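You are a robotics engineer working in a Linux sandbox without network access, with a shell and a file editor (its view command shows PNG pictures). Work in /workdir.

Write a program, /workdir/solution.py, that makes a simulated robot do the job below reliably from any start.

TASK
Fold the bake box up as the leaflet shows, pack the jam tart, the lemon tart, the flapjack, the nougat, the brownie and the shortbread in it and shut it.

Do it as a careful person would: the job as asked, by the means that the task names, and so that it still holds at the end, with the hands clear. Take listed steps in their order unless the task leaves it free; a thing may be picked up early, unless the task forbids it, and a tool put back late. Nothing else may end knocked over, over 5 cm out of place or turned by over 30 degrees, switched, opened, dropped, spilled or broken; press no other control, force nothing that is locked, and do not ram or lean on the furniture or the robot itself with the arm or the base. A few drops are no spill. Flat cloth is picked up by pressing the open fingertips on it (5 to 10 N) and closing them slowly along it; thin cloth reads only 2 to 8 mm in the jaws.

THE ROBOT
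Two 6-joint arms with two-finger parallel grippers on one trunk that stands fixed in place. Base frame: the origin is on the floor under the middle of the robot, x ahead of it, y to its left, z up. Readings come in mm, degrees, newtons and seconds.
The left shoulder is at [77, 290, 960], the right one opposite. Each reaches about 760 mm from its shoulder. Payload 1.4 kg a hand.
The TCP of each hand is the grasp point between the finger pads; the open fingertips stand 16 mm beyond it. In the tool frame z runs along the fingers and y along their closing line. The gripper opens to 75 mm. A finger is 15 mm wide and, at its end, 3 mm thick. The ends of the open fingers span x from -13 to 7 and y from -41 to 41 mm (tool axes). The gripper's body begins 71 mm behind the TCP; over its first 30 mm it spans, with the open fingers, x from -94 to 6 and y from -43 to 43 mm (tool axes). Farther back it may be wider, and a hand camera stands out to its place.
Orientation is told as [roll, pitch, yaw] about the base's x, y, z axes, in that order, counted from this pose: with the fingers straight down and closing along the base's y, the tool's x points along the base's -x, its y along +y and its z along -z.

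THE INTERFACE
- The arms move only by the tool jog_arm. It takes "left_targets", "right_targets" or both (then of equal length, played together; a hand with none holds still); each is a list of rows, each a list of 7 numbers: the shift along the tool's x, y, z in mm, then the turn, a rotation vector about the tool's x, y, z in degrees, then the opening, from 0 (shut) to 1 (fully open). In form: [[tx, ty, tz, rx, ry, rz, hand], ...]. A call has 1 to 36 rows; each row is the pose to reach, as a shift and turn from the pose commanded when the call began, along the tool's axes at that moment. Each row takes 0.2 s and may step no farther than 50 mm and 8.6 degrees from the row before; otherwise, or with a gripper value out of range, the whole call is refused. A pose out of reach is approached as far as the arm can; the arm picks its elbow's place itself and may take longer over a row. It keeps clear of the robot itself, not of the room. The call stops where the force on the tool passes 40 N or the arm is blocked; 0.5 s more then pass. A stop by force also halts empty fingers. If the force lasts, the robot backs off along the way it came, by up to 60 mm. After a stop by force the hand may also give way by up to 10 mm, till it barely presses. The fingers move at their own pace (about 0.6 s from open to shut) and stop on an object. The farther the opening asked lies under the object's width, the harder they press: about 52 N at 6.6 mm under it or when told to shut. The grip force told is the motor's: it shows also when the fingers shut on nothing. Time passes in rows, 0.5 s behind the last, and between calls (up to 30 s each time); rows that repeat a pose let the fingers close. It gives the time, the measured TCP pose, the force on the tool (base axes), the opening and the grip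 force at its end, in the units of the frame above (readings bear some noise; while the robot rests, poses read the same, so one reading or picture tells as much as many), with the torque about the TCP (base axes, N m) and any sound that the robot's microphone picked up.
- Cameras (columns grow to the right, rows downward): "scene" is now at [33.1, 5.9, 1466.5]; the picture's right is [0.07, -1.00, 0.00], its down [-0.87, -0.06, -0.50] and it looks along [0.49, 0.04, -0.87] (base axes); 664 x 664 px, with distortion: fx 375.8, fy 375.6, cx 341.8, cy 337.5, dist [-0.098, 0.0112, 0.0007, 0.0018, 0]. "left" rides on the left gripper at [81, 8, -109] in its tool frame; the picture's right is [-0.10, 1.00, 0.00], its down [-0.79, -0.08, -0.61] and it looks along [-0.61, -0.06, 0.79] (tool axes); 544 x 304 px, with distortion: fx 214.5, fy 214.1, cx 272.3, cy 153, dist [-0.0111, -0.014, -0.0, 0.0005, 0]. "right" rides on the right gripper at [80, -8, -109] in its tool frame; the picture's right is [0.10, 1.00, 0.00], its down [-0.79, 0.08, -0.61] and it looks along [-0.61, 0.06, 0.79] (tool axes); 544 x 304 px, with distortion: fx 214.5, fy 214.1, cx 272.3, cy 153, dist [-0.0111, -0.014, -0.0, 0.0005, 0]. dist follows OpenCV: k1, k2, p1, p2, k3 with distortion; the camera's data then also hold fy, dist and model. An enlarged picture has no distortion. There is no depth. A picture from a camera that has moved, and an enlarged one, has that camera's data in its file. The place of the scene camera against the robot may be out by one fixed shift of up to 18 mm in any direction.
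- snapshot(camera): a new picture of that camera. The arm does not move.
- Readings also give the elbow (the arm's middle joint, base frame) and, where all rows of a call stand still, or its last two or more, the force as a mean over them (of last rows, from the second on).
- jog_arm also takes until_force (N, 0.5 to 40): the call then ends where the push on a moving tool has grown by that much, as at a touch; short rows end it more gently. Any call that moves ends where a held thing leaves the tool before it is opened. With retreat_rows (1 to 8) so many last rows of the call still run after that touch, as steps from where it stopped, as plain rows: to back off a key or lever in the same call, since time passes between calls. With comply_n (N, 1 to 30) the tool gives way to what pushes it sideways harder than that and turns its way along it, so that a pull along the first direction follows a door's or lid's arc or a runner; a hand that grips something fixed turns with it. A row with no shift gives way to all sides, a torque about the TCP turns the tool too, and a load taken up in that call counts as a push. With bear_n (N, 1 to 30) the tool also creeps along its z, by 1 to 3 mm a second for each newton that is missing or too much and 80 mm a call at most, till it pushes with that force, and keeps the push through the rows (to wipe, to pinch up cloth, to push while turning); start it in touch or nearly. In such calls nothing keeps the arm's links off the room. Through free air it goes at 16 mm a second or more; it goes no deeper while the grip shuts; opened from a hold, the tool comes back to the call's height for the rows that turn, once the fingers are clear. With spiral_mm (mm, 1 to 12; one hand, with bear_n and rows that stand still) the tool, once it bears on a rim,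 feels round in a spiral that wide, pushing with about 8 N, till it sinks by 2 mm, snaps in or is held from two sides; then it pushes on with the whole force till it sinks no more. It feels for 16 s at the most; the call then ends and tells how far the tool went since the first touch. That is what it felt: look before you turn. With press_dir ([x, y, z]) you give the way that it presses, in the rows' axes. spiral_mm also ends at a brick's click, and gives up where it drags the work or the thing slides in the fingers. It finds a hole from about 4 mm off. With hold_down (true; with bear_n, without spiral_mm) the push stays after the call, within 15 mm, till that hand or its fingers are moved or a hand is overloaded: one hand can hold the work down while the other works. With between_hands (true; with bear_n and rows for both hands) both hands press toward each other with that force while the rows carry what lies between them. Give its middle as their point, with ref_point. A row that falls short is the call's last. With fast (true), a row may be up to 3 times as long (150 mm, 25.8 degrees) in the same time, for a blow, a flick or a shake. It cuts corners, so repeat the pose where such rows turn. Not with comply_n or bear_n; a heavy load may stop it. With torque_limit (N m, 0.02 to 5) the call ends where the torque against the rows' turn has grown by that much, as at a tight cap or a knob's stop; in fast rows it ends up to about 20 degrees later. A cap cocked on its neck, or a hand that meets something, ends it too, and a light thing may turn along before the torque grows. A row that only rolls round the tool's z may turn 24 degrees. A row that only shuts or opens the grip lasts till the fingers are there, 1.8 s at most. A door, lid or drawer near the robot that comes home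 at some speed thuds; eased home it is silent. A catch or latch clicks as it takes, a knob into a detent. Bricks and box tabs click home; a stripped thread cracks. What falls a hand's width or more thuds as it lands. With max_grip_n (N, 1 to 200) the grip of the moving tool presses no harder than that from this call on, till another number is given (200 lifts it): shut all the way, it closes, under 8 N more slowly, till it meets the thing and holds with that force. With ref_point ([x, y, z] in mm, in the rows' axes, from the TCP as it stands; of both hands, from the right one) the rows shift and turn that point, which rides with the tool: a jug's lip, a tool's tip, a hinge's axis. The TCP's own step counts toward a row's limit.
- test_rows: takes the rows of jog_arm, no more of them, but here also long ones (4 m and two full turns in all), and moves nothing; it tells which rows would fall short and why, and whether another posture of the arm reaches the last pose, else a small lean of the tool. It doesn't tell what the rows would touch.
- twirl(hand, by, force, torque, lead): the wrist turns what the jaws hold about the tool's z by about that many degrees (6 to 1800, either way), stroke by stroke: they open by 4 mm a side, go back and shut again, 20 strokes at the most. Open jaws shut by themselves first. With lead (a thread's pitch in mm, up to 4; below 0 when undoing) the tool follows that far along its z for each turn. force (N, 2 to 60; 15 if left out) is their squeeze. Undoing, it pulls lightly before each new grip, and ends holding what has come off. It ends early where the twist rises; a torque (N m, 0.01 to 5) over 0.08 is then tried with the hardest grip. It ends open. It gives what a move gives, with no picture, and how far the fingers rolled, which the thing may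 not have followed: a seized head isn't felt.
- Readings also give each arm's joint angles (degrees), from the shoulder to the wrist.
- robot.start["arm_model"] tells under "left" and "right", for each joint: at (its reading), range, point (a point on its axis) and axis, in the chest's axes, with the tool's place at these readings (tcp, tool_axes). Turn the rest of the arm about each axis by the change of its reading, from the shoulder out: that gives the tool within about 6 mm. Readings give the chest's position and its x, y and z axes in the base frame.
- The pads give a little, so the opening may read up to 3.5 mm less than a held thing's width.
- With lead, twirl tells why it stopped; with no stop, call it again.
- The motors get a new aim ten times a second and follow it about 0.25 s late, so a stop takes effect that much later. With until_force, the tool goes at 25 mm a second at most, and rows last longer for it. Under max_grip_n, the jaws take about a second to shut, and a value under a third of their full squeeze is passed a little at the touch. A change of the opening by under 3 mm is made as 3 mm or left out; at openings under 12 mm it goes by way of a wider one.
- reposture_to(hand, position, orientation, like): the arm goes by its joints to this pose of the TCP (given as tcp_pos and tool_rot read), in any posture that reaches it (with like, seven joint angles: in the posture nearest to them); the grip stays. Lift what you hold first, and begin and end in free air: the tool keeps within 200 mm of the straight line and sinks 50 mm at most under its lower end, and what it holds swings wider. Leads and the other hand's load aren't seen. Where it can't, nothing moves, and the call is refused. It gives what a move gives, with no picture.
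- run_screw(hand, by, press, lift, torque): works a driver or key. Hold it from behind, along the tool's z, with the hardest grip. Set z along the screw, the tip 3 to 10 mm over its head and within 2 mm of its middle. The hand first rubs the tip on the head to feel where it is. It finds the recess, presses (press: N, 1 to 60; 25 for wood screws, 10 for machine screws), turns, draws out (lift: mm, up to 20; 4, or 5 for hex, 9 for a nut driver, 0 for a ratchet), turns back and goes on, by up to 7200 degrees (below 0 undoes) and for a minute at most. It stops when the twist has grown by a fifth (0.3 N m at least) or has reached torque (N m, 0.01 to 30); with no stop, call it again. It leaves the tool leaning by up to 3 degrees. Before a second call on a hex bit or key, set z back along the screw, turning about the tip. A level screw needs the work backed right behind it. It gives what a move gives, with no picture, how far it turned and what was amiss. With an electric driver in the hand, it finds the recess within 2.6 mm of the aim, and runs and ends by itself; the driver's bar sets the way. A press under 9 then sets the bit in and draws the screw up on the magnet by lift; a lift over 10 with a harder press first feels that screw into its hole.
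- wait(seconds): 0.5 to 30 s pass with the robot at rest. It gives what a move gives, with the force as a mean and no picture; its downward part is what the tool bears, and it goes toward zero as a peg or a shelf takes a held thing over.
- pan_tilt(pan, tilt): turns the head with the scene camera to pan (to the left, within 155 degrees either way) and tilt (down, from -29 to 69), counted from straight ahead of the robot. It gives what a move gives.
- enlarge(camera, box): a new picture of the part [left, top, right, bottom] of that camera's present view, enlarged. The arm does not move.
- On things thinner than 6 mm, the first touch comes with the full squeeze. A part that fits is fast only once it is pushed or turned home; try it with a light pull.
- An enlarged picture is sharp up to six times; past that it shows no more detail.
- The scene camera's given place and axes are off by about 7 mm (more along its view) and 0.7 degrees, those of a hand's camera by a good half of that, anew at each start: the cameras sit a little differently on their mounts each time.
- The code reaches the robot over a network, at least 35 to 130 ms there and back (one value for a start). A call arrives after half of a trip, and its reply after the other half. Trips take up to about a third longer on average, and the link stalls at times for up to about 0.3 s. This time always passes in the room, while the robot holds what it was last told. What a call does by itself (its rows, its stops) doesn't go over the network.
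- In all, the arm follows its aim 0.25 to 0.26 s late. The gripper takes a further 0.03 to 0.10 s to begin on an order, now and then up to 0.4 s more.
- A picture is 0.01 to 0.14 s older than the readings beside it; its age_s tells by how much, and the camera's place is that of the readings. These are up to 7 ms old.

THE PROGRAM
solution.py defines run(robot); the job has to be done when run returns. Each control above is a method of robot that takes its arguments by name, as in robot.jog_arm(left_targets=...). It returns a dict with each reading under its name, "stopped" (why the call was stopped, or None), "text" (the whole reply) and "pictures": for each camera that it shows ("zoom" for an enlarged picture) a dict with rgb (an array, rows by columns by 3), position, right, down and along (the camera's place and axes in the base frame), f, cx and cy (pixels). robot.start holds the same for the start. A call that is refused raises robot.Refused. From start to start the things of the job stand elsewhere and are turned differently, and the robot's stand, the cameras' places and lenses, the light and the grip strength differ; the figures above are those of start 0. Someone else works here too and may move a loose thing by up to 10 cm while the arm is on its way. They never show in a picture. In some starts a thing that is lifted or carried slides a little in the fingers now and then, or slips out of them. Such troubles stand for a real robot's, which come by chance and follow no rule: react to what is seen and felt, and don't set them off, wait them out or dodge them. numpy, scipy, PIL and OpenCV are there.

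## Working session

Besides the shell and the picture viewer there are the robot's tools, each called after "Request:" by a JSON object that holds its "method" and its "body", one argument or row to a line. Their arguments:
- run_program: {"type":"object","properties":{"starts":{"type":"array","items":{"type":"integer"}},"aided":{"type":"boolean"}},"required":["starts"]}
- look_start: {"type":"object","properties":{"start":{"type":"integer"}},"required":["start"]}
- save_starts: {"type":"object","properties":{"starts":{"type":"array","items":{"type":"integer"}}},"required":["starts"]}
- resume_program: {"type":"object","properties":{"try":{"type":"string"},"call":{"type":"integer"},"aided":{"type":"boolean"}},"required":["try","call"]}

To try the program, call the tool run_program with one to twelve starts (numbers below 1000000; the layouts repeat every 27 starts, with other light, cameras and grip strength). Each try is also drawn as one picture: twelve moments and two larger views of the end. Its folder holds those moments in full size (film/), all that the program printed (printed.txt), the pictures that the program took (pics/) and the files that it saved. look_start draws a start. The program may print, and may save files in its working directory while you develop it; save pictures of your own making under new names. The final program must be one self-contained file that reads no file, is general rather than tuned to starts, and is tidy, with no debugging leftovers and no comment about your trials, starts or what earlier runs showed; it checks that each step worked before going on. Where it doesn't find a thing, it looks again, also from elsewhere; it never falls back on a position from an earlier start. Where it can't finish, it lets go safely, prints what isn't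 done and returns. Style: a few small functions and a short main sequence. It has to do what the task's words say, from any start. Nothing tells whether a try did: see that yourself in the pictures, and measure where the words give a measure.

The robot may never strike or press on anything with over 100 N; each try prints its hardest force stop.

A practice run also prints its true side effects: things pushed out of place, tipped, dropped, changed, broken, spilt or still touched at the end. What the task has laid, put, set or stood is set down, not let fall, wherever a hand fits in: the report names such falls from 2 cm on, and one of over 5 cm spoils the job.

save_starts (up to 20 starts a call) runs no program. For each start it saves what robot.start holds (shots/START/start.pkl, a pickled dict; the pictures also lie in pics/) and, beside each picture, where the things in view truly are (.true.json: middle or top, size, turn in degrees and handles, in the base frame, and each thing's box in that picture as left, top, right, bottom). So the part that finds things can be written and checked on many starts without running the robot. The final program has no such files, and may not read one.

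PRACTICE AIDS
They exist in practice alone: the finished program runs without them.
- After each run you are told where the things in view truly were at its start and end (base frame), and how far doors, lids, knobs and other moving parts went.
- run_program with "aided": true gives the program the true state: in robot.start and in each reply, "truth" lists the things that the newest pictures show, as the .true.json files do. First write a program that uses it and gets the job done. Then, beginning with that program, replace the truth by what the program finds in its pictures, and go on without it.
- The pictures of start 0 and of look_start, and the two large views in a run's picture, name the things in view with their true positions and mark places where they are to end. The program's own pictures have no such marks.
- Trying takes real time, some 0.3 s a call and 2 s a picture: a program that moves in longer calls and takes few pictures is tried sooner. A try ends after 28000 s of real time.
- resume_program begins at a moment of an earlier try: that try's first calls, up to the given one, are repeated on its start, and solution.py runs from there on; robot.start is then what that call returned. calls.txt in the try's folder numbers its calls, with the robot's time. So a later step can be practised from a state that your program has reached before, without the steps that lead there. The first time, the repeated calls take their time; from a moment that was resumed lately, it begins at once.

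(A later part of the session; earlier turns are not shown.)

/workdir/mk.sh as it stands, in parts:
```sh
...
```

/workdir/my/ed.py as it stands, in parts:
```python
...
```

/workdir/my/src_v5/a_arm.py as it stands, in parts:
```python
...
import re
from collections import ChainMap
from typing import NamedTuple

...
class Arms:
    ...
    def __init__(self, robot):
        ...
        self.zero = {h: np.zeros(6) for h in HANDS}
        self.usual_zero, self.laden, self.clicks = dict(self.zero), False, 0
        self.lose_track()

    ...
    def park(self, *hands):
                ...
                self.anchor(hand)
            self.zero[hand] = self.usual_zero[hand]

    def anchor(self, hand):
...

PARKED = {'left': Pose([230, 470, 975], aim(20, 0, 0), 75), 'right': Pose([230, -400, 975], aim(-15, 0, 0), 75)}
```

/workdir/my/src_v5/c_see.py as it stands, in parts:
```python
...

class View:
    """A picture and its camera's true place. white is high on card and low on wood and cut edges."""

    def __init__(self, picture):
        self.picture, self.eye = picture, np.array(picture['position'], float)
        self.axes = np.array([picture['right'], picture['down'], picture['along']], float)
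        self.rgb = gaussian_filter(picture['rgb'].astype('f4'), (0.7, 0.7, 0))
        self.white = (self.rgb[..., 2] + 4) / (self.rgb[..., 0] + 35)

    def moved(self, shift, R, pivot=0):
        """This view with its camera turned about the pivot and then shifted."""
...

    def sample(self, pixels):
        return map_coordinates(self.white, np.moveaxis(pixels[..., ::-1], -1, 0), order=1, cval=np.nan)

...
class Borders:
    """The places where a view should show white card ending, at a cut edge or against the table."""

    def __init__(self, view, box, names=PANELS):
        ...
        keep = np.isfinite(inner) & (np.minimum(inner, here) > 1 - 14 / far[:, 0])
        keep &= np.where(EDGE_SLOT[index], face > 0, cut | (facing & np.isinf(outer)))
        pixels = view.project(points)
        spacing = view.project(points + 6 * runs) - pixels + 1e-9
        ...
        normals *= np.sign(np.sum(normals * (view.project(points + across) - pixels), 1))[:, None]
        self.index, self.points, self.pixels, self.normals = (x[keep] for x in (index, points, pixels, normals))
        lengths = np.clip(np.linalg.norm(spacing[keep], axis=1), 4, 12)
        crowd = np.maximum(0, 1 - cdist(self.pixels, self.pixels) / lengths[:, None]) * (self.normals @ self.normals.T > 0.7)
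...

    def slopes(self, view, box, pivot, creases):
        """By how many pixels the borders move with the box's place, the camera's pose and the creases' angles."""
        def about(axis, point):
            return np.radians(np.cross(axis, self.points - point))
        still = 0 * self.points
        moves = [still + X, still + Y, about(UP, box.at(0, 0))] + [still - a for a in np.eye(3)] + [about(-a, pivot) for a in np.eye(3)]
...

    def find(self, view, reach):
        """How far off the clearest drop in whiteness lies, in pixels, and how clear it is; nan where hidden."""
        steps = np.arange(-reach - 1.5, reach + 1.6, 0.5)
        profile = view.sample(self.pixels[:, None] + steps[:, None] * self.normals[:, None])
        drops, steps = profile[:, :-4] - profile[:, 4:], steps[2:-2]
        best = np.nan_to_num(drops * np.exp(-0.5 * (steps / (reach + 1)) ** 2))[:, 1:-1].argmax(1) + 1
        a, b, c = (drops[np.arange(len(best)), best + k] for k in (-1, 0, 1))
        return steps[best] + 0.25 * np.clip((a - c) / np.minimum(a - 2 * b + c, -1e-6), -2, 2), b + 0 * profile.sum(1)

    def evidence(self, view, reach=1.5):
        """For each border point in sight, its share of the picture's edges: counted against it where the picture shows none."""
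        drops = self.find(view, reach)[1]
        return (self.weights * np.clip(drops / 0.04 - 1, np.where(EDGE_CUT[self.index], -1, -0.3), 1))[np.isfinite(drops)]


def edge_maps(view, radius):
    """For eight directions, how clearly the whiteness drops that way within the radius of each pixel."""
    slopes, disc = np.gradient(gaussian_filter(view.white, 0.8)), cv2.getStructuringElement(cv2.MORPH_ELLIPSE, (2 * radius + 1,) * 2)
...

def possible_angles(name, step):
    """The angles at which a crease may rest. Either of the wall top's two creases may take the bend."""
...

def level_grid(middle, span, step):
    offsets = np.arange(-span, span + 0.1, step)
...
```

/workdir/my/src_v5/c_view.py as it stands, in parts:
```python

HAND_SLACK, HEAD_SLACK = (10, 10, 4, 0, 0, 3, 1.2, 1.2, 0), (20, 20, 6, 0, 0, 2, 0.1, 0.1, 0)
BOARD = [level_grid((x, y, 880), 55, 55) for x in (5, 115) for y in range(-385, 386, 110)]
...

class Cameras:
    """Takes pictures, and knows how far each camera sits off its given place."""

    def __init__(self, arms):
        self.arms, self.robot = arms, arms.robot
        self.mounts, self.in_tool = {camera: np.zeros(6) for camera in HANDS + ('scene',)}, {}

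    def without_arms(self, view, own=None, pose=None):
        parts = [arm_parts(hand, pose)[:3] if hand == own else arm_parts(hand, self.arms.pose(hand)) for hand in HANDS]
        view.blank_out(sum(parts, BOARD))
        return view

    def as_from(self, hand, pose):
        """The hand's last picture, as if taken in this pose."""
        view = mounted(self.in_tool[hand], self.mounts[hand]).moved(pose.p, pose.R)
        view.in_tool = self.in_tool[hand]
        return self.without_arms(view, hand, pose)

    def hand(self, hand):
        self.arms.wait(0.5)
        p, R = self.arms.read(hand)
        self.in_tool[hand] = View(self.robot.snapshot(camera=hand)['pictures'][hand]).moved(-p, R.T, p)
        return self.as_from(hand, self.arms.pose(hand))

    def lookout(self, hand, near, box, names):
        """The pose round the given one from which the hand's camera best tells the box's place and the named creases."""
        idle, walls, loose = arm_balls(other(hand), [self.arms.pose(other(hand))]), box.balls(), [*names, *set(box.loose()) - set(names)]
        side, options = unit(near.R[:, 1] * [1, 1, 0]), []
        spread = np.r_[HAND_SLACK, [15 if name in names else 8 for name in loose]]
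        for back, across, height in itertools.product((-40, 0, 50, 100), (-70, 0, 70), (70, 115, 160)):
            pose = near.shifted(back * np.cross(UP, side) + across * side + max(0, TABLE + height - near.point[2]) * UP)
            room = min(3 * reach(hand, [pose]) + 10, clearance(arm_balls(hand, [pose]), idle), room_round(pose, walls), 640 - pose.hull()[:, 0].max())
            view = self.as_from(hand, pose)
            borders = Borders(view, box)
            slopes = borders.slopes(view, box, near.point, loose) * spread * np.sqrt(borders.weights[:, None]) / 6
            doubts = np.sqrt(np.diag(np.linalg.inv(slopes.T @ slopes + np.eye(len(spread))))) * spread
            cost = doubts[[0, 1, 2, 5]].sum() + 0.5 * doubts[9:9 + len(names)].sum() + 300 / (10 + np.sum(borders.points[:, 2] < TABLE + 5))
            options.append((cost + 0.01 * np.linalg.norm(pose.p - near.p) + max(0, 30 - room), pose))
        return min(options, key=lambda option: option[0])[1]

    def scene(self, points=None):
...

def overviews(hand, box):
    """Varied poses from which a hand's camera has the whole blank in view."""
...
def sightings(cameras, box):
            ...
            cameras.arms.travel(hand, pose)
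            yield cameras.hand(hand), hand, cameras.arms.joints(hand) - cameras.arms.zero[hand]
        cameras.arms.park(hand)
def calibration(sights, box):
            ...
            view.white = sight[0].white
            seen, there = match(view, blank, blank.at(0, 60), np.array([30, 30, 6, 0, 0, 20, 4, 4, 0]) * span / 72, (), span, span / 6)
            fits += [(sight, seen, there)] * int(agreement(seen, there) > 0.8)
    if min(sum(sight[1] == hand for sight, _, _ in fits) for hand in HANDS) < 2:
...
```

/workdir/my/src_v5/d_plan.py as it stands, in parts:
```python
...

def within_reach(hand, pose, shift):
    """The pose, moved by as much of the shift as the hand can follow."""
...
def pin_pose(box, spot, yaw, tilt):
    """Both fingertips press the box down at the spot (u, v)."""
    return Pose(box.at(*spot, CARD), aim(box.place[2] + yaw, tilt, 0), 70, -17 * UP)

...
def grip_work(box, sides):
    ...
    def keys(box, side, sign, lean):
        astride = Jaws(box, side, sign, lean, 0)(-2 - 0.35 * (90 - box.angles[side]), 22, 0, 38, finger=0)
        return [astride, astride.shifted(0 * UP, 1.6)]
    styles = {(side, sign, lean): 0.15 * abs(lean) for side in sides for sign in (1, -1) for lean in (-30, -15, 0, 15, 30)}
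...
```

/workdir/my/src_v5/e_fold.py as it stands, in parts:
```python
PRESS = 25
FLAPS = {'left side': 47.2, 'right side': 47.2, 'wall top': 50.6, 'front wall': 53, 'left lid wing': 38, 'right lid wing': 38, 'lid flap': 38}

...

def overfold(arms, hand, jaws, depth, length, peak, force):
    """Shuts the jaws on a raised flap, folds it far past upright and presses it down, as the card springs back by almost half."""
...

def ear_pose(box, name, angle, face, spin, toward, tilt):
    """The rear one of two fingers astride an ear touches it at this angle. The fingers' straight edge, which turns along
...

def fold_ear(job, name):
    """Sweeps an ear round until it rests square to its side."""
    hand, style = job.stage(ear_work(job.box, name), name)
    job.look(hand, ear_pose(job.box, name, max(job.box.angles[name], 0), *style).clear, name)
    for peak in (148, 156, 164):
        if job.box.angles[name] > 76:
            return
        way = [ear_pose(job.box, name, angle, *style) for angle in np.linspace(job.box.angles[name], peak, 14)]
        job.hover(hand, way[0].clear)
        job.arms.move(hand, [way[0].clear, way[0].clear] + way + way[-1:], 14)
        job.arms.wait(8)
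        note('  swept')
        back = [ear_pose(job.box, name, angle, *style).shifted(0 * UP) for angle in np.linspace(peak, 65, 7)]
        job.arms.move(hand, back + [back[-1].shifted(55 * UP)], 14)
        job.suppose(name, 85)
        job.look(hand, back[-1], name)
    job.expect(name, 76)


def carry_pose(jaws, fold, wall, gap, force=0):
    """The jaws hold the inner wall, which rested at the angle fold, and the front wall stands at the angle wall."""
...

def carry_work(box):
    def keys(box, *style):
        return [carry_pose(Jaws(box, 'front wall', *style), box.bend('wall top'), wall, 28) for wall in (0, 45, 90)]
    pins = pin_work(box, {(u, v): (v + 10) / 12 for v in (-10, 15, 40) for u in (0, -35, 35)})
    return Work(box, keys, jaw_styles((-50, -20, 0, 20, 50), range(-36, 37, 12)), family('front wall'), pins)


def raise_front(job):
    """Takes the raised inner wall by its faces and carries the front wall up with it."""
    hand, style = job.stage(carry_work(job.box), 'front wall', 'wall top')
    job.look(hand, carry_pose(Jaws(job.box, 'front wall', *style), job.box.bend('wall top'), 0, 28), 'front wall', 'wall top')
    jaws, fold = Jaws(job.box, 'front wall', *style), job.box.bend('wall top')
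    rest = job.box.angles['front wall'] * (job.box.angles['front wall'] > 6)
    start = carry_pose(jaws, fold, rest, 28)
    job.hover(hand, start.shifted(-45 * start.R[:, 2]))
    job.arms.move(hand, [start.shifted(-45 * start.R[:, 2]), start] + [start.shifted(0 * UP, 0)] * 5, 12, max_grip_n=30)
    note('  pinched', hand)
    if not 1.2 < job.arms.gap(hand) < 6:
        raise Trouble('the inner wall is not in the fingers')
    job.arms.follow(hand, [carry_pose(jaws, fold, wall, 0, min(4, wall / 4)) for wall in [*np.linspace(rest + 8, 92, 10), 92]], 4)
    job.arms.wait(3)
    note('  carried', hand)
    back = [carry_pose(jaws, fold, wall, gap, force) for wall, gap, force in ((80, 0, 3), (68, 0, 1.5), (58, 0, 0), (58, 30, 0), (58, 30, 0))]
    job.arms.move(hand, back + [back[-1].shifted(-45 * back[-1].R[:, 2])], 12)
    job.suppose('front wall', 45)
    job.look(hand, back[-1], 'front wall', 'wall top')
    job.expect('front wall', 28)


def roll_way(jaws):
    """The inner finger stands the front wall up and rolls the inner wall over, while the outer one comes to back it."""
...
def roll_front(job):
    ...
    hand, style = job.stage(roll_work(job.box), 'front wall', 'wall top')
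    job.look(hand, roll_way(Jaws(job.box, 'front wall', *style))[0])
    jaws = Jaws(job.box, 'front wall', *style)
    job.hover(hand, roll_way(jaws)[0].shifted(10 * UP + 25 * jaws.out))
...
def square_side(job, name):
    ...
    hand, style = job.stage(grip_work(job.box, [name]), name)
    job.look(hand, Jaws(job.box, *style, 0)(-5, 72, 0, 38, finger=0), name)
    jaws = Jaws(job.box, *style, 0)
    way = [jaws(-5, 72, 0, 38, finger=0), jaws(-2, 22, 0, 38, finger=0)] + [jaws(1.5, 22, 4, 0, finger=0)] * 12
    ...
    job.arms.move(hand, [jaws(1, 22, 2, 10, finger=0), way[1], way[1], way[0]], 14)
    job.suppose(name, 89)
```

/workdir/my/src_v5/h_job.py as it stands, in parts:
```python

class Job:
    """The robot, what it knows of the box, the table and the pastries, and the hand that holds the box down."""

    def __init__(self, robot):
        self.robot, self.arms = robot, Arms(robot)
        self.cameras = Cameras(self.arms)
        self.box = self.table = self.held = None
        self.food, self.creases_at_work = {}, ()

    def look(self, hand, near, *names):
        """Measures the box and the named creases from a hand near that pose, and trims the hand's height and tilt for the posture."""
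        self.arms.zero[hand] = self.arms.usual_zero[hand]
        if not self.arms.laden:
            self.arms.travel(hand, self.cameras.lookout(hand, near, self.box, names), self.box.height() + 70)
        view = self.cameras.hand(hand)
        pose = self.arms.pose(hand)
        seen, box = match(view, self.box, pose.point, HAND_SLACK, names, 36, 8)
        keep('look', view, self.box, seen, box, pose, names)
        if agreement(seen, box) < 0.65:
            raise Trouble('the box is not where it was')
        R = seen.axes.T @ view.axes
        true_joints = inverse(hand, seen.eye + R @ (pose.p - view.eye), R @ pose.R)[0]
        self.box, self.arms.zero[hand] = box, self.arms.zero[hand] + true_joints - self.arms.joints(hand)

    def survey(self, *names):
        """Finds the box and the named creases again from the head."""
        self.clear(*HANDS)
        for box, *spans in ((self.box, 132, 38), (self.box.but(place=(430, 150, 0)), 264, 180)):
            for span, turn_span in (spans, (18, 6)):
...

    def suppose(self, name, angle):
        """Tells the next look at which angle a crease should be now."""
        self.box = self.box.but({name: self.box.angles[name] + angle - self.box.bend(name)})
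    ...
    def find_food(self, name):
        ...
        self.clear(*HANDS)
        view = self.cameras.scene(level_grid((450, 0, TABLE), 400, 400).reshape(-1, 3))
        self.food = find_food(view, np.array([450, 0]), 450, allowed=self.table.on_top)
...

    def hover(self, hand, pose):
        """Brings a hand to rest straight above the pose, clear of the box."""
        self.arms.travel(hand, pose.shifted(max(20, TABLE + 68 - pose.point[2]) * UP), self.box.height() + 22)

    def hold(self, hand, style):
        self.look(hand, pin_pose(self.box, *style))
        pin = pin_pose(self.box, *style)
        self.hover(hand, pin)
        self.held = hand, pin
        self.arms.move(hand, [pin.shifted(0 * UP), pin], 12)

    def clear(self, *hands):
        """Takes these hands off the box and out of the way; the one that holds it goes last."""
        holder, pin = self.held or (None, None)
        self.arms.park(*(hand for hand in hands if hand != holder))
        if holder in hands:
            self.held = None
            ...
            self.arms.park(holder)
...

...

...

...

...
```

```bash
cd /workdir/my; cat > w3.py <<'E'
from draw import *
from dev import load
import pickle,glob,json
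T=pickle.load(open('true_065.pkl','rb'))[::8]+pickle.load(open('true_064.pkl','rb'))[::8]
P=np.array([Box(x['true'][:3],x['angles']).footprint() for x in T]).reshape(-1,3)[::5]
Fd=[]
for f in glob.glob('/workdir/shots/*/pics/000_scene.true.json'):
    j=json.load(open(f)); j=j if isinstance(j,list) else j['things']
    Fd+=[t['centre'] for t in j if t['name'] in FOOD]
Fd=np.array(Fd); print(len(Fd),np.percentile(Fd,[0,5,50,95,100],axis=0))
head=load(glob.glob('/workdir/runs/065_start36/000_blank.pkl')[0])['args'][0]
W=np.ones(head.white.shape,'f4'); rng=np.random.default_rng(0)
for hand in HANDS:
    v=load([x['fn'] for x in T if x['hand']==hand][0])['args'][0].in_tool; v.white=np.ones(v.white.shape,'f4')
    def ev(x):
        pose=Pose(x[:3],aim(*x[3:]),75); r=reach(hand,[pose])
        if r<12 or abs(x[1])<(440 if hand=='left' else 330) or pose.hull()[:,2].min()<940: return (-99,)
        w=v.moved(pose.p,pose.R); w.blank_out(arm_parts(hand,pose)[:3]+BOARD)
        c=np.isfinite(w.sample(w.project(P))).mean()
        head.white=W; head.blank_out(arm_parts(hand,pose)); h=np.isfinite(head.sample(head.project(P))).mean(); f=np.isfinite(head.sample(head.project(Fd))).mean()
        q=inverse(hand,pose.p,pose.R)[0]
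        return (100*(c+2*h+3*f-5)-.03*abs(q[5])+.02*(w.eye[2]-1100),c*100,h*100,f*100,*x,r,*q,*w.eye)
    res=[ev(np.array([rng.uniform(150,330),rng.uniform(330,600)*(1 if hand=='left' else -1),rng.uniform(950,1200),rng.uniform(-60,60),rng.uniform(-20,50),rng.uniform(-100,100)])) for _ in range(1500)]
    res.sort(reverse=True); out=[]
    for b in res[:4]:
        for i in range(400):
            b=max(b,ev(np.array(b[4:10])+rng.normal(size=6)*[15,15,15,6,3,6]*(1-i/450)))
        out.append(b)
    print(hand); print(np.array(out).round().astype(int))
E
python3 w3.py
```

```text
180 [[ 228.  -348.   752. ]
 [ 265.8 -271.3  752. ]
 [ 450.  -158.   752.5]
 [ 595.1  -16.7  754. ]
 [ 650.    40.   754. ]]
left
[[  94   94  100  100  303  514 1199   15   48  -65   12   47  -13   74   76  -23   87  174  558 1264]
 [  92   95  100  100  254  495  990  -25   31    8   12   57   -2  102   76  -31   74  131  549 1056]
 [  91   95  100  100  245  491  965  -33   32   22   13   60    1  105   75  -32   71  120  544 1030]
 [  92   95  100  100  246  533 1003  -16   34   -3   12   64    0   98   76  -34   81  117  582 1062]]
right
[[  99   99  100  100  307 -331 1085   24   35    8   13  -16  -20   96   75   22  -43  189 -403 1141]
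 [  98   99  100  100  303 -364 1054   28   32   -3   12  -26  -15   99   76   26  -46  183 -430 1116]
 [ 100   99  100  100  387 -339 1178   13   43   43   12   -9   -8   71   76   15  -60  279 -428 1230]
 [  97   99  100  100  324 -450 1055   23   37    9   12  -42   -5   92   76   33  -70  205 -524 1107]]
```

```bash
cd /workdir; cat > /tmp/e1.py <<'E'
from ed import *
# ---- arms
sub(A,"""        self.usual_zero, self.laden, self.clicks = dict(self.zero), False, 0
""","""        self.laden, self.clicks = False, 0
""")
sub(A,"""            self.zero[hand] = self.usual_zero[hand]
""","")
between(A,"PARKED = {",None,"""# From here the hands' cameras overlook the box, and the arms hide nothing from the head.
PARKED = {'left': Pose([254, 495, 995], aim(-25, 31, 8), 75), 'right': Pose([310, -350, 1075], aim(25, 34, 5), 75)}
""")
# ---- vision
between(C,"class View:","    def moved(",'''class View:
    """A picture and its camera's true place. white is high on card and low on wood and cut edges."""

    def __init__(self, picture):
        self.picture, self.eye = picture, np.array(picture['position'], float)
        self.axes = np.array([picture['right'], picture['down'], picture['along']], float)
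        self.rgb = gaussian_filter(picture['rgb'].astype('f4'), (0.7, 0.7, 0))
        self.white, self.shade = (self.rgb[..., 2] + 4) / (self.rgb[..., 0] + 35), -SHADE * np.log(self.rgb[..., 0] + 20)

''')
sub(C,"class View:","SHADE = 0.35\n\n\nclass View:")
sub(C,"""    def sample(self, pixels):
        return map_coordinates(self.white, np.moveaxis""","""    def sample(self, pixels, layer='white'):
        return map_coordinates(getattr(self, layer), np.moveaxis""")
sub(C,'''"""The places where a view should show white card ending, at a cut edge or against the table."""''',
'''"""The places where a view should show card ending: white card at a cut edge or against the table, or a steep face's shade."""''')
sub(C,"""        keep &= np.where(EDGE_SLOT[index], face > 0, cut | (facing & np.isinf(outer)))
""","""        steep = facing & (normals[:, 2] * np.sign(face) < 0.85)
        keep &= np.where(EDGE_SLOT[index], face > 0, cut | steep | (facing & np.isinf(outer)))
""")
sub(C,"""        self.index, self.points, self.pixels, self.normals = (x[keep] for x in (index, points, pixels, normals))
""","""        self.index, self.points, self.pixels, self.normals, self.steep, self.plain = (
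            x[keep] for x in (index, points, pixels, normals, steep, cut | np.isinf(outer) | EDGE_SLOT[index]))
""")
between(C,"    def slopes(","        still = 0",'''    def slopes(self, view, box, pivot, creases):
        """By how many pixels the borders move with the box's place, the camera's pose and the creases' angles."""
        def about(axis, point):
            return np.radians(np.cross(axis, self.points - point))
''')
between(C,"    def find(","def edge_maps",'''    def find(self, view, reach):
        """How far off the clearest drop in whiteness or shade lies, in pixels, and how clear it is; nan where hidden."""
        steps = np.arange(-reach - 1.5, reach + 1.6, 0.5)
        pixels, steps = self.pixels[:, None] + steps[:, None] * self.normals[:, None], steps[2:-2]
        profiles = np.array([view.sample(pixels) * self.plain[:, None], view.sample(pixels, 'shade') * self.steep[:, None]])
        drops = (profiles[..., :-4] - profiles[..., 4:]).max(0)
        best = np.nan_to_num(drops * np.exp(-0.5 * (steps / (reach + 1)) ** 2))[:, 1:-1].argmax(1) + 1
        a, b, c = (drops[np.arange(len(best)), best + k] for k in (-1, 0, 1))
        return steps[best] + 0.25 * np.clip((a - c) / np.minimum(a - 2 * b + c, -1e-6), -2, 2), b + 0 * drops.sum(1)

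    def evidence(self, view, reach=1.5):
        """For each border point in sight, its share of the picture's edges: counted against it where the picture shows none."""
        drops = self.find(view, reach)[1]
        return (self.weights * np.clip(drops / 0.04 - 1, np.where(EDGE_CUT[self.index] & self.plain, -1, -0.2), 1))[np.isfinite(drops)]


''')
between(C,"def possible_angles","def level_grid",'''def support(views, box, names=PANELS, reach=1.5):
    """The evidence of all the views for these panels' borders."""
    return np.concatenate([Borders(view, box, names).evidence(view, reach) for view in views])


def agreement(views, box, names=PANELS, reach=1.5):
    """The share of the borders in sight that the views confirm; near a half when hardly any are in sight."""
    evidence = support(views, box, names, reach)
    return 0.5 + 0.5 * evidence.sum() / (np.abs(evidence).sum() + 8)


def likely_angles(views, box, names):
    """The box with those angles of a chain of creases that fit the views, best first."""
    ranges = [np.arange(-45.0 if name in EARS else 0, 110, 3.3 * len(names)) for name in names]
    angles = np.array(list(itertools.product(*ranges)))
    options = [box.but(dict(zip(names, row))) for row in angles]
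    scores = np.array([support(views, option, family(names[0]), 2.5 * len(names)).sum() for option in options])
    for _ in range(2 * len(names)):
        yield options[scores.argmax()]
        scores[np.abs(angles - angles[scores.argmax()]).max(1) < 12] = -np.inf


def refine(views, box, slack, loose=(), names=PANELS, reaches=(6, 6, 4, 2.5, 1.5)):
    """Fits the loose creases and, within their slack, the box's place and each camera's pose to the borders in the views."""
    def state(x):
        poses, turns = x[3:len(slack)].reshape(-1, 2, 3), x[len(slack):]
        return ([view.moved(shift, spun(spin), pivot) for view, (shift, spin) in zip(views, poses)],
                box.but({name: box.angles[name] + by for name, by in zip(loose, turns)}, box.place + x[:3]))
    loose, pivot = sorted({*loose, *box.loose()}), box.at(0, 60)
    spread = np.r_[slack, [5] * len(loose)]
    x = 0 * spread
    for reach in reaches:
        (cameras, model), parts = state(x * spread), []
        for camera, own in zip(cameras, np.eye(len(views))):
            borders = Borders(camera, model, names)
            slopes, (offsets, drops) = borders.slopes(camera, model, pivot, loose), borders.find(camera, reach)
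            parts.append((np.c_[slopes[:, :3], np.kron(own, slopes[:, 3:9]), slopes[:, 9:]] * spread,
                          np.nan_to_num(offsets), borders.weights * (drops > 0.04)))
        (slopes, offsets, weights), step = map(np.concatenate, zip(*parts)), 0 * x
        for _ in range(5):
            weighted = slopes.T * weights / (4 + (5 * (slopes @ step - offsets) / reach) ** 2)
            step = np.linalg.solve(weighted @ slopes + np.eye(len(x)), weighted @ offsets - x)
        x += step
    return state(x * spread)


def match(views, box, slack, names=(), span=24, turn_span=6):
    """Fits the box to the views: first the panels that cannot have turned far, then the named creases."""
    def merit(fit):
        return support(*fit, steady).sum() - 10 * np.linalg.norm((fit[1].place - box.place)[:2]) / span
    steady = PANELS.keys() - {child for name in names for child in family(name)}
    fits = [refine(views[:1], guess, slack[:9], (), steady, (12, 8) * (span > 50) + (6, 6, 4, 2.5, 1.5))
            for guess in (box, *likely_places(views[0], box, span, turn_span, steady))]
    return match_creases(*refine(views, max(fits, key=merit)[1], slack, (), steady, (8, 6, 4, 2.5, 1.5)), slack, names)


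def match_creases(views, box, slack, names):
    """Fits the named creases anew, whatever their angles were thought to be."""
    def merit(fit):
        return support(*fit).sum() - 0.1 * sum(abs(fit[1].angles[name] - box.angles[name]) for name in names)
    best = box
    for name in names:
        if PANELS[name][0] not in names:
            linked = [child for child in family(name) if child in names]
            guesses = [best, *likely_angles(views, best, linked)]
            views, best = max((refine(views, guess, np.array(slack) / 2, linked, reaches=(5, 3, 1.5)) for guess in guesses), key=merit)
    return views, best


''')
sub(A,"from collections import ChainMap\n","")
between(CV,"HAND_SLACK, HEAD","BOARD =","CAMERAS = ('scene',) + HANDS\nSLACK = np.r_[20, 20, 6, 0, 0, 1, 0.1, 0.1, 0, np.tile([2.5, 2.5, 2.5, 0.3, 0.3, 0.3], 2)]\n")
between(CV,"class Cameras:","def overviews",'''class Cameras:
    """Takes pictures. It knows how far each camera sits off its given place, and how to trim that while the arms are parked."""

    def __init__(self, arms):
        self.arms, self.robot, self.parked = arms, arms.robot, {}
        self.mounts, self.trims = ({camera: np.zeros(6) for camera in CAMERAS} for _ in range(2))

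    def placed(self, camera, picture):
        """The view in a picture, without what the arms hide."""
        view = View(picture)
        if camera in HANDS:
            (p, R), pose = self.arms.read(camera), self.arms.pose(camera)
            view.in_tool = view.moved(-p, R.T, p)
            view.eye, view.axes = (getattr(mounted(view.in_tool, self.mounts[camera]).moved(pose.p, pose.R), key) for key in ('eye', 'axes'))
        view.blank_out(sum((arm_parts(hand, self.arms.pose(hand))[:3 if hand == camera else None] for hand in HANDS), BOARD))
        return view

    def whole(self, camera):
        self.arms.wait(0.5)
        return self.placed(camera, self.robot.snapshot(camera=camera)['pictures'][camera])

    def enlarged(self, camera, points):
        """The view of these points from the head or a parked hand."""
        pixels, size = self.parked[camera].project(points), np.array(self.parked[camera].white.shape[::-1])
        corner = np.clip(pixels.min(0) - 5, 0, size - 60)
        frame = np.r_[corner, np.clip(pixels.max(0) + 5, corner + 50, size - 1)].astype(int).tolist()
        return mounted(self.placed(camera, self.robot.enlarge(camera=camera, box=frame)['pictures']['zoom']), self.trims[camera])

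    def watch(self, box, cameras=CAMERAS):
        """Enlarged views of the box."""
        self.arms.wait(0.5)
        points = np.vstack([box.footprint() + 30 * way for way in (X, -X, Y, -Y, UP)])
        return [self.enlarged(camera, points) for camera in cameras]

    def align(self, blank):
        """Trims the parked cameras until they show the blank at its true place."""
        for camera in CAMERAS:
            self.parked[camera], self.trims[camera] = self.whole(camera), np.zeros(6)
            view, = self.watch(blank, [camera])
            (seen,), there = match([view], blank, (20, 20, 5, 0, 0, 12, 0.7, 0.7, 0), (), 45, 5)
            keep('align', [view], blank, [seen], there, ())
            if agreement([seen], there) < 0.7:
                raise Trouble('the blank has been moved')
            seen = seen.along_with(there, blank)
            self.trims[camera] = np.r_[seen.eye - view.eye, spin_of(seen.axes.T @ view.axes)]
            self.parked[camera] = mounted(self.parked[camera], self.trims[camera])


''')
sub(CV,"yield cameras.hand(hand), hand","yield cameras.whole(hand), hand")
sub(CV,"""            seen, there = match(view, blank, blank.at(0, 60), np.array([30, 30, 6, 0, 0, 20, 4, 4, 0]) * span / 72, (), span, span / 6)
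            fits += [(sight, seen, there)] * int(agreement(seen, there) > 0.8)""",
"""            seen, there = match([view], blank, np.array([30, 30, 6, 0, 0, 20, 4, 4, 0]) * span / 72, (), span, span / 6)
            fits += [(sight, *seen, there)] * int(agreement(seen, there) > 0.78)""")
E
PYTHONPATH=my python3 /tmp/e1.py; ./mk.sh; python3 - <<'E'
import glob,json
f=sorted(glob.glob('/workdir/runs/065_start36/pics/*zoom*.json'))[:2]
for x in f: print(open(x).read()[:600])
from PIL import Image
print([Image.open(x).size for x in sorted(glob.glob('/workdir/runs/065_start36/pics/*zoom*.png'))[:8]])
E
```

```text
{"position": [30.3, 7.9, 1464.3], "right": [0.1035, -0.9946, 0.0], "down": [-0.8774, -0.0913, -0.4709], "along": [0.4684, 0.0487, -0.8822], "f": 711.8, "cx": 467.6, "cy": 296.2, "age_s": 0.023}
{"position": [30.3, 7.9, 1464.3], "right": [0.1035, -0.9946, 0.0], "down": [-0.8774, -0.0913, -0.4709], "along": [0.4684, 0.0487, -0.8822], "f": 1016.4, "cx": 531.0, "cy": 329.7, "age_s": 0.031}
[(664, 664), (664, 664), (664, 664), (664, 664), (664, 664), (664, 664), (664, 664), (664, 664)]
```

```bash
cd /workdir/my; cat > w4.py <<'E'
from draw import *
import core
from dev import load,SHORT
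import glob,time,pickle
from multiprocessing import Pool
def f(a):
    fn,sh=a; core.SHADE=sh
    k=load(fn); view,prior,seen0,box0,pose,names=k['args']
    if not names: return
    true=Box(k['true'][:3],k['angles'])
    if 'wall top' in names: names=tuple(names)
    guess=Box(prior.place if pose is not None else box0.place,true.angles|{n:prior.angles[n] for n in names})
    t=time.process_time()
    seen,box=match([view],guess,np.array((10,10,4,0,0,3,1.2,1.2,0) if pose is not None else (20,20,6,0,0,2,.1,.1,0)),names,36,8)
    return fn[14:-4],pose is None,max(abs(box0.bend(n)-true.bend(n)) for n in names),max(abs(box.bend(n)-true.bend(n)) for n in names),agreement(seen,box),time.process_time()-t
if __name__=='__main__':
    fs=sorted(glob.glob('/workdir/runs/065*/*look.pkl')+glob.glob('/workdir/runs/06[45]*/*survey.pkl'))
    for sh in map(float,sys.argv[1:]):
        R=[r for r in Pool(2).map(f,[(x,sh) for x in fs]) if r]
        for s in (False,True):
            A=np.array([r[2:] for r in R if r[1]==s]); print(sh,s,len(A),'old>8',(A[:,0]>8).sum(),'new>8',(A[:,1]>8).sum(),'med',np.median(A[:,:2],0),'ag',np.percentile(A[:,2]*100,[2,10,50]),'t',A[:,3].mean())
E
time python3 w4.py 0.0001 0.35
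```

```text
0.0001 False 294 old>8 32 new>8 37 med [1.8 1.8] ag [64.4 73.8 88.9] t 0.7634370659693885
0.0001 True 84 old>8 28 new>8 20 med [3.  2.1] ag [23.1 76.9 86.9] t 2.0680453642857155
0.35 False 294 old>8 32 new>8 26 med [1.8 1.8] ag [81.8 86.9 92.8] t 0.770022001153062
0.35 True 84 old>8 28 new>8 27 med [3.  2.8] ag [23.2 88.7 94.9] t 2.0642068705833334
real	7m11.041s
user	13m34.162s
sys	0m14.890s
```

```bash
cd /workdir; cat > /tmp/e2.py <<'E'
from ed import *
between(H,"class Job:","    def suppose(",'''class Job:
    """The robot, what it knows of the box, the table and the pastries, and the hand that holds the box down."""

    def __init__(self, robot):
        self.robot, self.arms = robot, Arms(robot)
        self.cameras = Cameras(self.arms)
        self.box = self.table = self.held = None
        self.food, self.creases_at_work, self.locked = {}, (), []

    def survey(self):
        """Parks the arms and measures the box's place and its creases with all three cameras."""
        self.clear(*HANDS)
        for box, *spans in ((self.box,), (self.box, 132, 38), (self.box.but(place=(430, 150, 0)), 264, 180)):
            if spans:
                box = match([self.cameras.enlarged('scene', self.table.grid[self.table.top > 0])], box, SLACK[:9], (), *spans)[1]
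            views = self.cameras.watch(box)
            seen, box = match(views, box, SLACK, self.creases_at_work, 36, 8)
            if agreement(seen, box) > 0.65:
                doubted = [name for name in box.loose() if name not in self.locked and agreement(seen, box, [name]) < 0.45]
                seen, box = match_creases(seen, box, SLACK, doubted[:2])
                keep('survey', views, self.box, seen, box, [*self.creases_at_work, *doubted])
                self.box = box.but(dict.fromkeys(self.locked, 90))
                return
            keep('survey', views, self.box, seen, box, self.creases_at_work)
        raise Trouble('the box is not to be seen')

''')
sub(H,"Tells the next look","Tells the next survey")
sub(H,"view = self.cameras.scene(level_grid((450, 0, TABLE), 400, 400).reshape(-1, 3))","view = self.cameras.enlarged('scene', level_grid((450, 0, TABLE), 400, 400).reshape(-1, 3))")
sub(H,"view = self.cameras.hand(hand)","view = self.cameras.whole(hand)")
between(H,"    def hover(","    def clear(",'''    def hover(self, hand, pose):
        """Brings a hand to rest straight above the pose, clear of the box, and checks that the box is still there."""
        self.arms.travel(hand, pose.shifted(max(20, TABLE + 68 - pose.point[2]) * UP), self.box.height() + 50)
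        self.check_box()

    def check_box(self):
        view = self.cameras.enlarged('scene', self.box.footprint())
        keep('check', [view], self.box, agreement([view], self.box, reach=5))
        if agreement([view], self.box, reach=5) < 0.45:
            raise Trouble('the box is not where it was')

    def hold(self, hand, style):
        pin = pin_pose(self.box, *style)
        self.hover(hand, pin)
        self.held = hand, pin
        self.arms.move(hand, [pin.shifted(height * UP) for height in (8, 4, 0, -3)] + [pin], 12)

''')
sub(H,"""        self.clear(other(hand))
        self.look(hand, keys(self.box, *style)[0])
""","")
sub(H,"way[0][1:] * 4, 12, max_grip_n=12)","way[0][1:] * 6, 12, max_grip_n=15)")
sub(H,"        self.look(hand, last)\n","        self.survey()\n")
sub(H,"""        self.creases_at_work = creases
        if self.held:
            self.clear(*HANDS)
        plan = plan_here""","""        self.clear(*HANDS)
        self.creases_at_work, plan = (), plan_here""")
sub(H,"""        self.clear(*(HANDS if work.helper else [other(plan[1])]))
""","""        self.creases_at_work = creases
""")
sub(H,"self.survey(*self.creases_at_work)","self.survey()")
sub(H,"for again in (False, True, True, True):","for again in range(5):")
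between(H,"def get_ready","def easiest_first",'''def get_ready(job):
    """Finds the blank, calibrates the arms and cameras on it, and maps the table."""
    job.arms.park(*HANDS)
    for pan, tilt in ((6, 62), (22, 56), (-10, 66)):
        job.robot.pan_tilt(pan=pan, tilt=tilt)
        seen, blank = match([job.cameras.whole('scene')], Box((430, 150, 0)), (20, 20, 5, 0, 0, 15, 0.7, 0.7, 0), (), 264, 180)
        if agreement(seen, blank) > 0.7:
            break
    else:
        raise Trouble('the blank is not to be seen')
    blank, errors = calibration(list(sightings(job.cameras, blank)), blank)
    for hand, (zero, mount) in errors.items():
        job.arms.zero[hand], job.cameras.mounts[hand] = zero, mount
        job.arms.move(hand, [PARKED[hand]])
    job.cameras.align(blank)
    job.box, job.table = blank, TableMap(job.cameras.parked['scene'], blank)


''')
sub(H,"""    yield fold_flap, 'wall top', 36
""","""    yield crease_inner_wall,
    yield fold_flap, 'wall top', 38
""")
sub(H,"    yield roll_front,\n","    yield roll_front,\n")
between(D,"def within_reach","BULK =","")
sub(D,"70, -17 * UP)","70, -23 * UP)")
sub(D,"astride.shifted(0 * UP, 1.6)","astride.shifted(0 * UP, 0)")
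# ---- folding
between(E,"def overfold(","def ear_pose",'''def overfold(arms, hand, jaws, depth, length):
    """Shuts the jaws on a raised flap, folds it far past upright and presses it down, as the card springs back by almost half."""
    arms.move(hand, [jaws(depth, CARD, 0, gap, (0, 20)) for gap in np.r_[np.arange(72, depth + 4, -4), [depth + 4] * 2]], max_grip_n=10)
    if arms.gap(hand) > depth + 9:
        arms.move(hand, [jaws(depth, CARD, 0, 75, (0, 7))], 12)
        return False
    way = [jaws(depth, CARD, tilt, (depth * np.sin(np.radians(angle)) + 2) / np.cos(np.radians(angle - 90 - tilt)), (0, 22), share=0.3)
           for angle, tilt in [(88 + tilt, tilt) for tilt in range(4, 37, 4)] + [(angle, 36) for angle in range(128, 149, 4)]]
    radius = 0.62 * depth
    press = [jaws(*(radius * polar(-X, Y, angle) + 3 * Y)[:2], tilt, way[-1].gap, (0, load), finger=1)
             for angle, tilt, load in ((144, 28, 17), (149, 15, 34), (141, 33, 5))]
    firm = bool(radius > 0.6 * length)
    arms.move(hand, way, max_grip_n=20)
    note('  tilted', hand)
    arms.move(hand, press[:2] if firm else way[-1:], max_grip_n=20)
    arms.wait(5 if firm else 1)
    note('  over %.1f %s' % (way[-1].gap, arms.reply[hand + '_force']), hand)
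    arms.move(hand, press[2:] * firm + [jaws(depth, CARD, 30, depth + 8, (0, 6)), jaws(depth, CARD, 15, 72, (0, 4)), jaws(depth, 8, 0, 75)], 14)
    return True


def land(job, hand, jaws, depth, gap=75):
    """Sets the inner fingertip down on the card, with the outer one beyond the flap's edge."""
    job.hover(hand, jaws(depth, 40, -2.5, gap))
    job.arms.move(hand, [jaws(depth, height, -2.5, gap) for height in (40, 22, 9, 4, -1, -1)]
                  + [jaws(depth, CARD, -2.5, gap, (0, 22), share=0.3)] * 2, 12)


def fold_flap(job, name, wanted):
    """Folds a flap with one hand until it rests at the wanted angle."""
    length, locked, presses = FLAPS[name], 36 if wanted > 60 else 90, 0
    for _ in range(12):
        if job.box.bend(name) >= wanted - 2 * max(0, presses - 2):
            return
        hand, style = job.stage(flap_work(job.box, name), name)
        rest, jaws = job.box.bend(name), Jaws(job.box, name, *style)
        depth = min(68 - length * np.cos(np.radians(rest)), 30 if rest < locked else 1.27 * length)
        land(job, hand, jaws, depth)
        if rest < locked:
            nip_stroke(job.arms, hand, jaws, depth, length, rest, 26 if rest < 8 else 36)
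            job.suppose(name, rest + 15)
        elif overfold(job.arms, hand, jaws, depth, length):
            job.suppose(name, 80)
            presses += 1
        else:
            locked = min(rest + 4, 55)
        job.survey()
    raise Trouble(f'the {name} does not stay up')


def crease_inner_wall(job):
    """Bends the inner wall's own crease, with the narrow wall top pinned down. It then rolls up into a hook that passes over the ears."""
    name, depth = 'inner wall', 2
    for _ in range(6):
        if job.box.angles[name] > 17:
            return
        hand, style = job.stage(flap_work(job.box, name), 'wall top', name)
        rest, jaws = job.box.angles[name], Jaws(job.box.but({'wall top': 0}), name, *style)
        land(job, hand, jaws, depth, 54)
        nip_stroke(job.arms, hand, jaws, depth, FLAPS[name], rest, 44)
        job.survey()
    job.expect(name, 10)


''')
sub(E,"'wall top': 50.6, 'front wall': 53,","'inner wall': 43.9, 'wall top': 50.6,")
between(E,"def fold_ear(","def carry_pose",'''def fold_ear(job, name):
    """Sweeps an ear round until it rests square to its side."""
    for peak in (152, 160, 166):
        if job.box.angles[name] > 76:
            return
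        hand, style = job.stage(ear_work(job.box, name), name)
        way = [ear_pose(job.box, name, angle, *style) for angle in np.linspace(job.box.angles[name], peak, 14)]
        job.hover(hand, way[0].clear)
        job.arms.move(hand, [way[0].clear, way[0].clear] + way[:-1], 14)
        job.arms.follow(hand, way[-2:] + [copy.copy(way[-1])], 2)
        job.arms.wait(6)
        note('  swept')
        back = [ear_pose(job.box, name, angle, *style).shifted(0 * UP) for angle in np.linspace(peak, 65, 7)]
        job.arms.move(hand, back + [back[-1].shifted(55 * UP)], 14)
        job.suppose(name, 70)
        job.survey()
    job.expect(name, 74)


''')
between(E,"def carry_work(","def roll_way",'''def carry_work(box):
    """The pin is near the crease, or the base would come up with the wall."""
    def keys(box, *style):
        return [carry_pose(Jaws(box, 'front wall', *style), box.bend('wall top'), wall, 28) for wall in (0, 45, 85)]
    pins = pin_work(box, {(u, v): (v + 25) / 10 for v in (-25, -5, 15) for u in (0, -35, 35)})
    return Work(box, keys, jaw_styles((-50, -20, 0, 20, 50), range(-36, 37, 12)), family('front wall'), pins)


def raise_front(job):
    """Takes the raised inner wall by its faces and carries the front wall up with it."""
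    hand, style = job.stage(carry_work(job.box), 'front wall', 'wall top')
    jaws, fold = Jaws(job.box, 'front wall', *style), job.box.bend('wall top')
    rest = job.box.angles['front wall'] * (job.box.angles['front wall'] > 6)
    start = carry_pose(jaws, fold, rest, 28)
    job.hover(hand, start.shifted(-45 * start.R[:, 2]))
    job.arms.move(hand, [start.shifted(-45 * start.R[:, 2]), start] + [start.shifted(0 * UP, 0)] * 5, 12, max_grip_n=30)
    note('  pinched', hand)
    if not 1.2 < job.arms.gap(hand) < 6:
        raise Trouble('the inner wall is not in the fingers')
    job.arms.follow(hand, [carry_pose(jaws, fold, wall, 0, min(4, wall / 4)) for wall in [*np.linspace(rest + 8, 88, 10), 88]], 4)
    job.arms.wait(3)
    note('  carried', hand)
    back = [carry_pose(jaws, fold, wall, gap, force) for wall, gap, force in ((80, 0, 3), (68, 0, 1.5), (55, 0, 0), (55, 30, 0), (55, 30, 0))]
    job.arms.move(hand, back + [back[-1].shifted(-45 * back[-1].R[:, 2])], 12)
    job.suppose('front wall', 40)
    job.survey()
    job.expect('front wall', 28)


''')
sub(E,"    job.look(hand, roll_way(Jaws(job.box, 'front wall', *style))[0])\n","")
sub(E,"    job.look(hand, Jaws(job.box, *style, 0)(-5, 72, 0, 38, finger=0), name)\n","")
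sub(E,"    job.suppose(name, 89)","    job.survey()")
E
PYTHONPATH=my python3 /tmp/e2.py; grep -n "look(\|survey(" src/*.py; cat solution.py
```

```text
src/e_fold.py:78:        job.survey()
src/e_fold.py:92:        job.survey()
src/e_fold.py:145:        job.survey()
src/e_fold.py:181:    job.survey()
src/e_fold.py:229:        job.survey('front wall', 'wall top')
src/e_fold.py:246:    job.survey()
src/f_pack.py:92:        job.look(hand, taken)
src/g_shut.py:18:    job.look(hand, lift_pose(job.box, job.box.angles['back wall'], 58, *style), 'back wall')
src/g_shut.py:30:    job.look(hand, way[-1], 'back wall')
src/g_shut.py:66:    job.look(front, Jaws(job.box, 'front wall', *front_style)(-30, 70, -30, 72), 'back wall', 'lid')
src/g_shut.py:69:    job.look(rear, lid_pose(Jaws(job.box, 'back wall', *style), 5))
src/g_shut.py:90:    job.survey('back wall', 'lid')
src/h_job.py:12:    def survey(self):
src/h_job.py:93:        self.survey()
src/h_job.py:131:                        self.survey()
import sys; sys.path.insert(0,'/workdir')
import dev
def run(robot): dev.run(robot)
```

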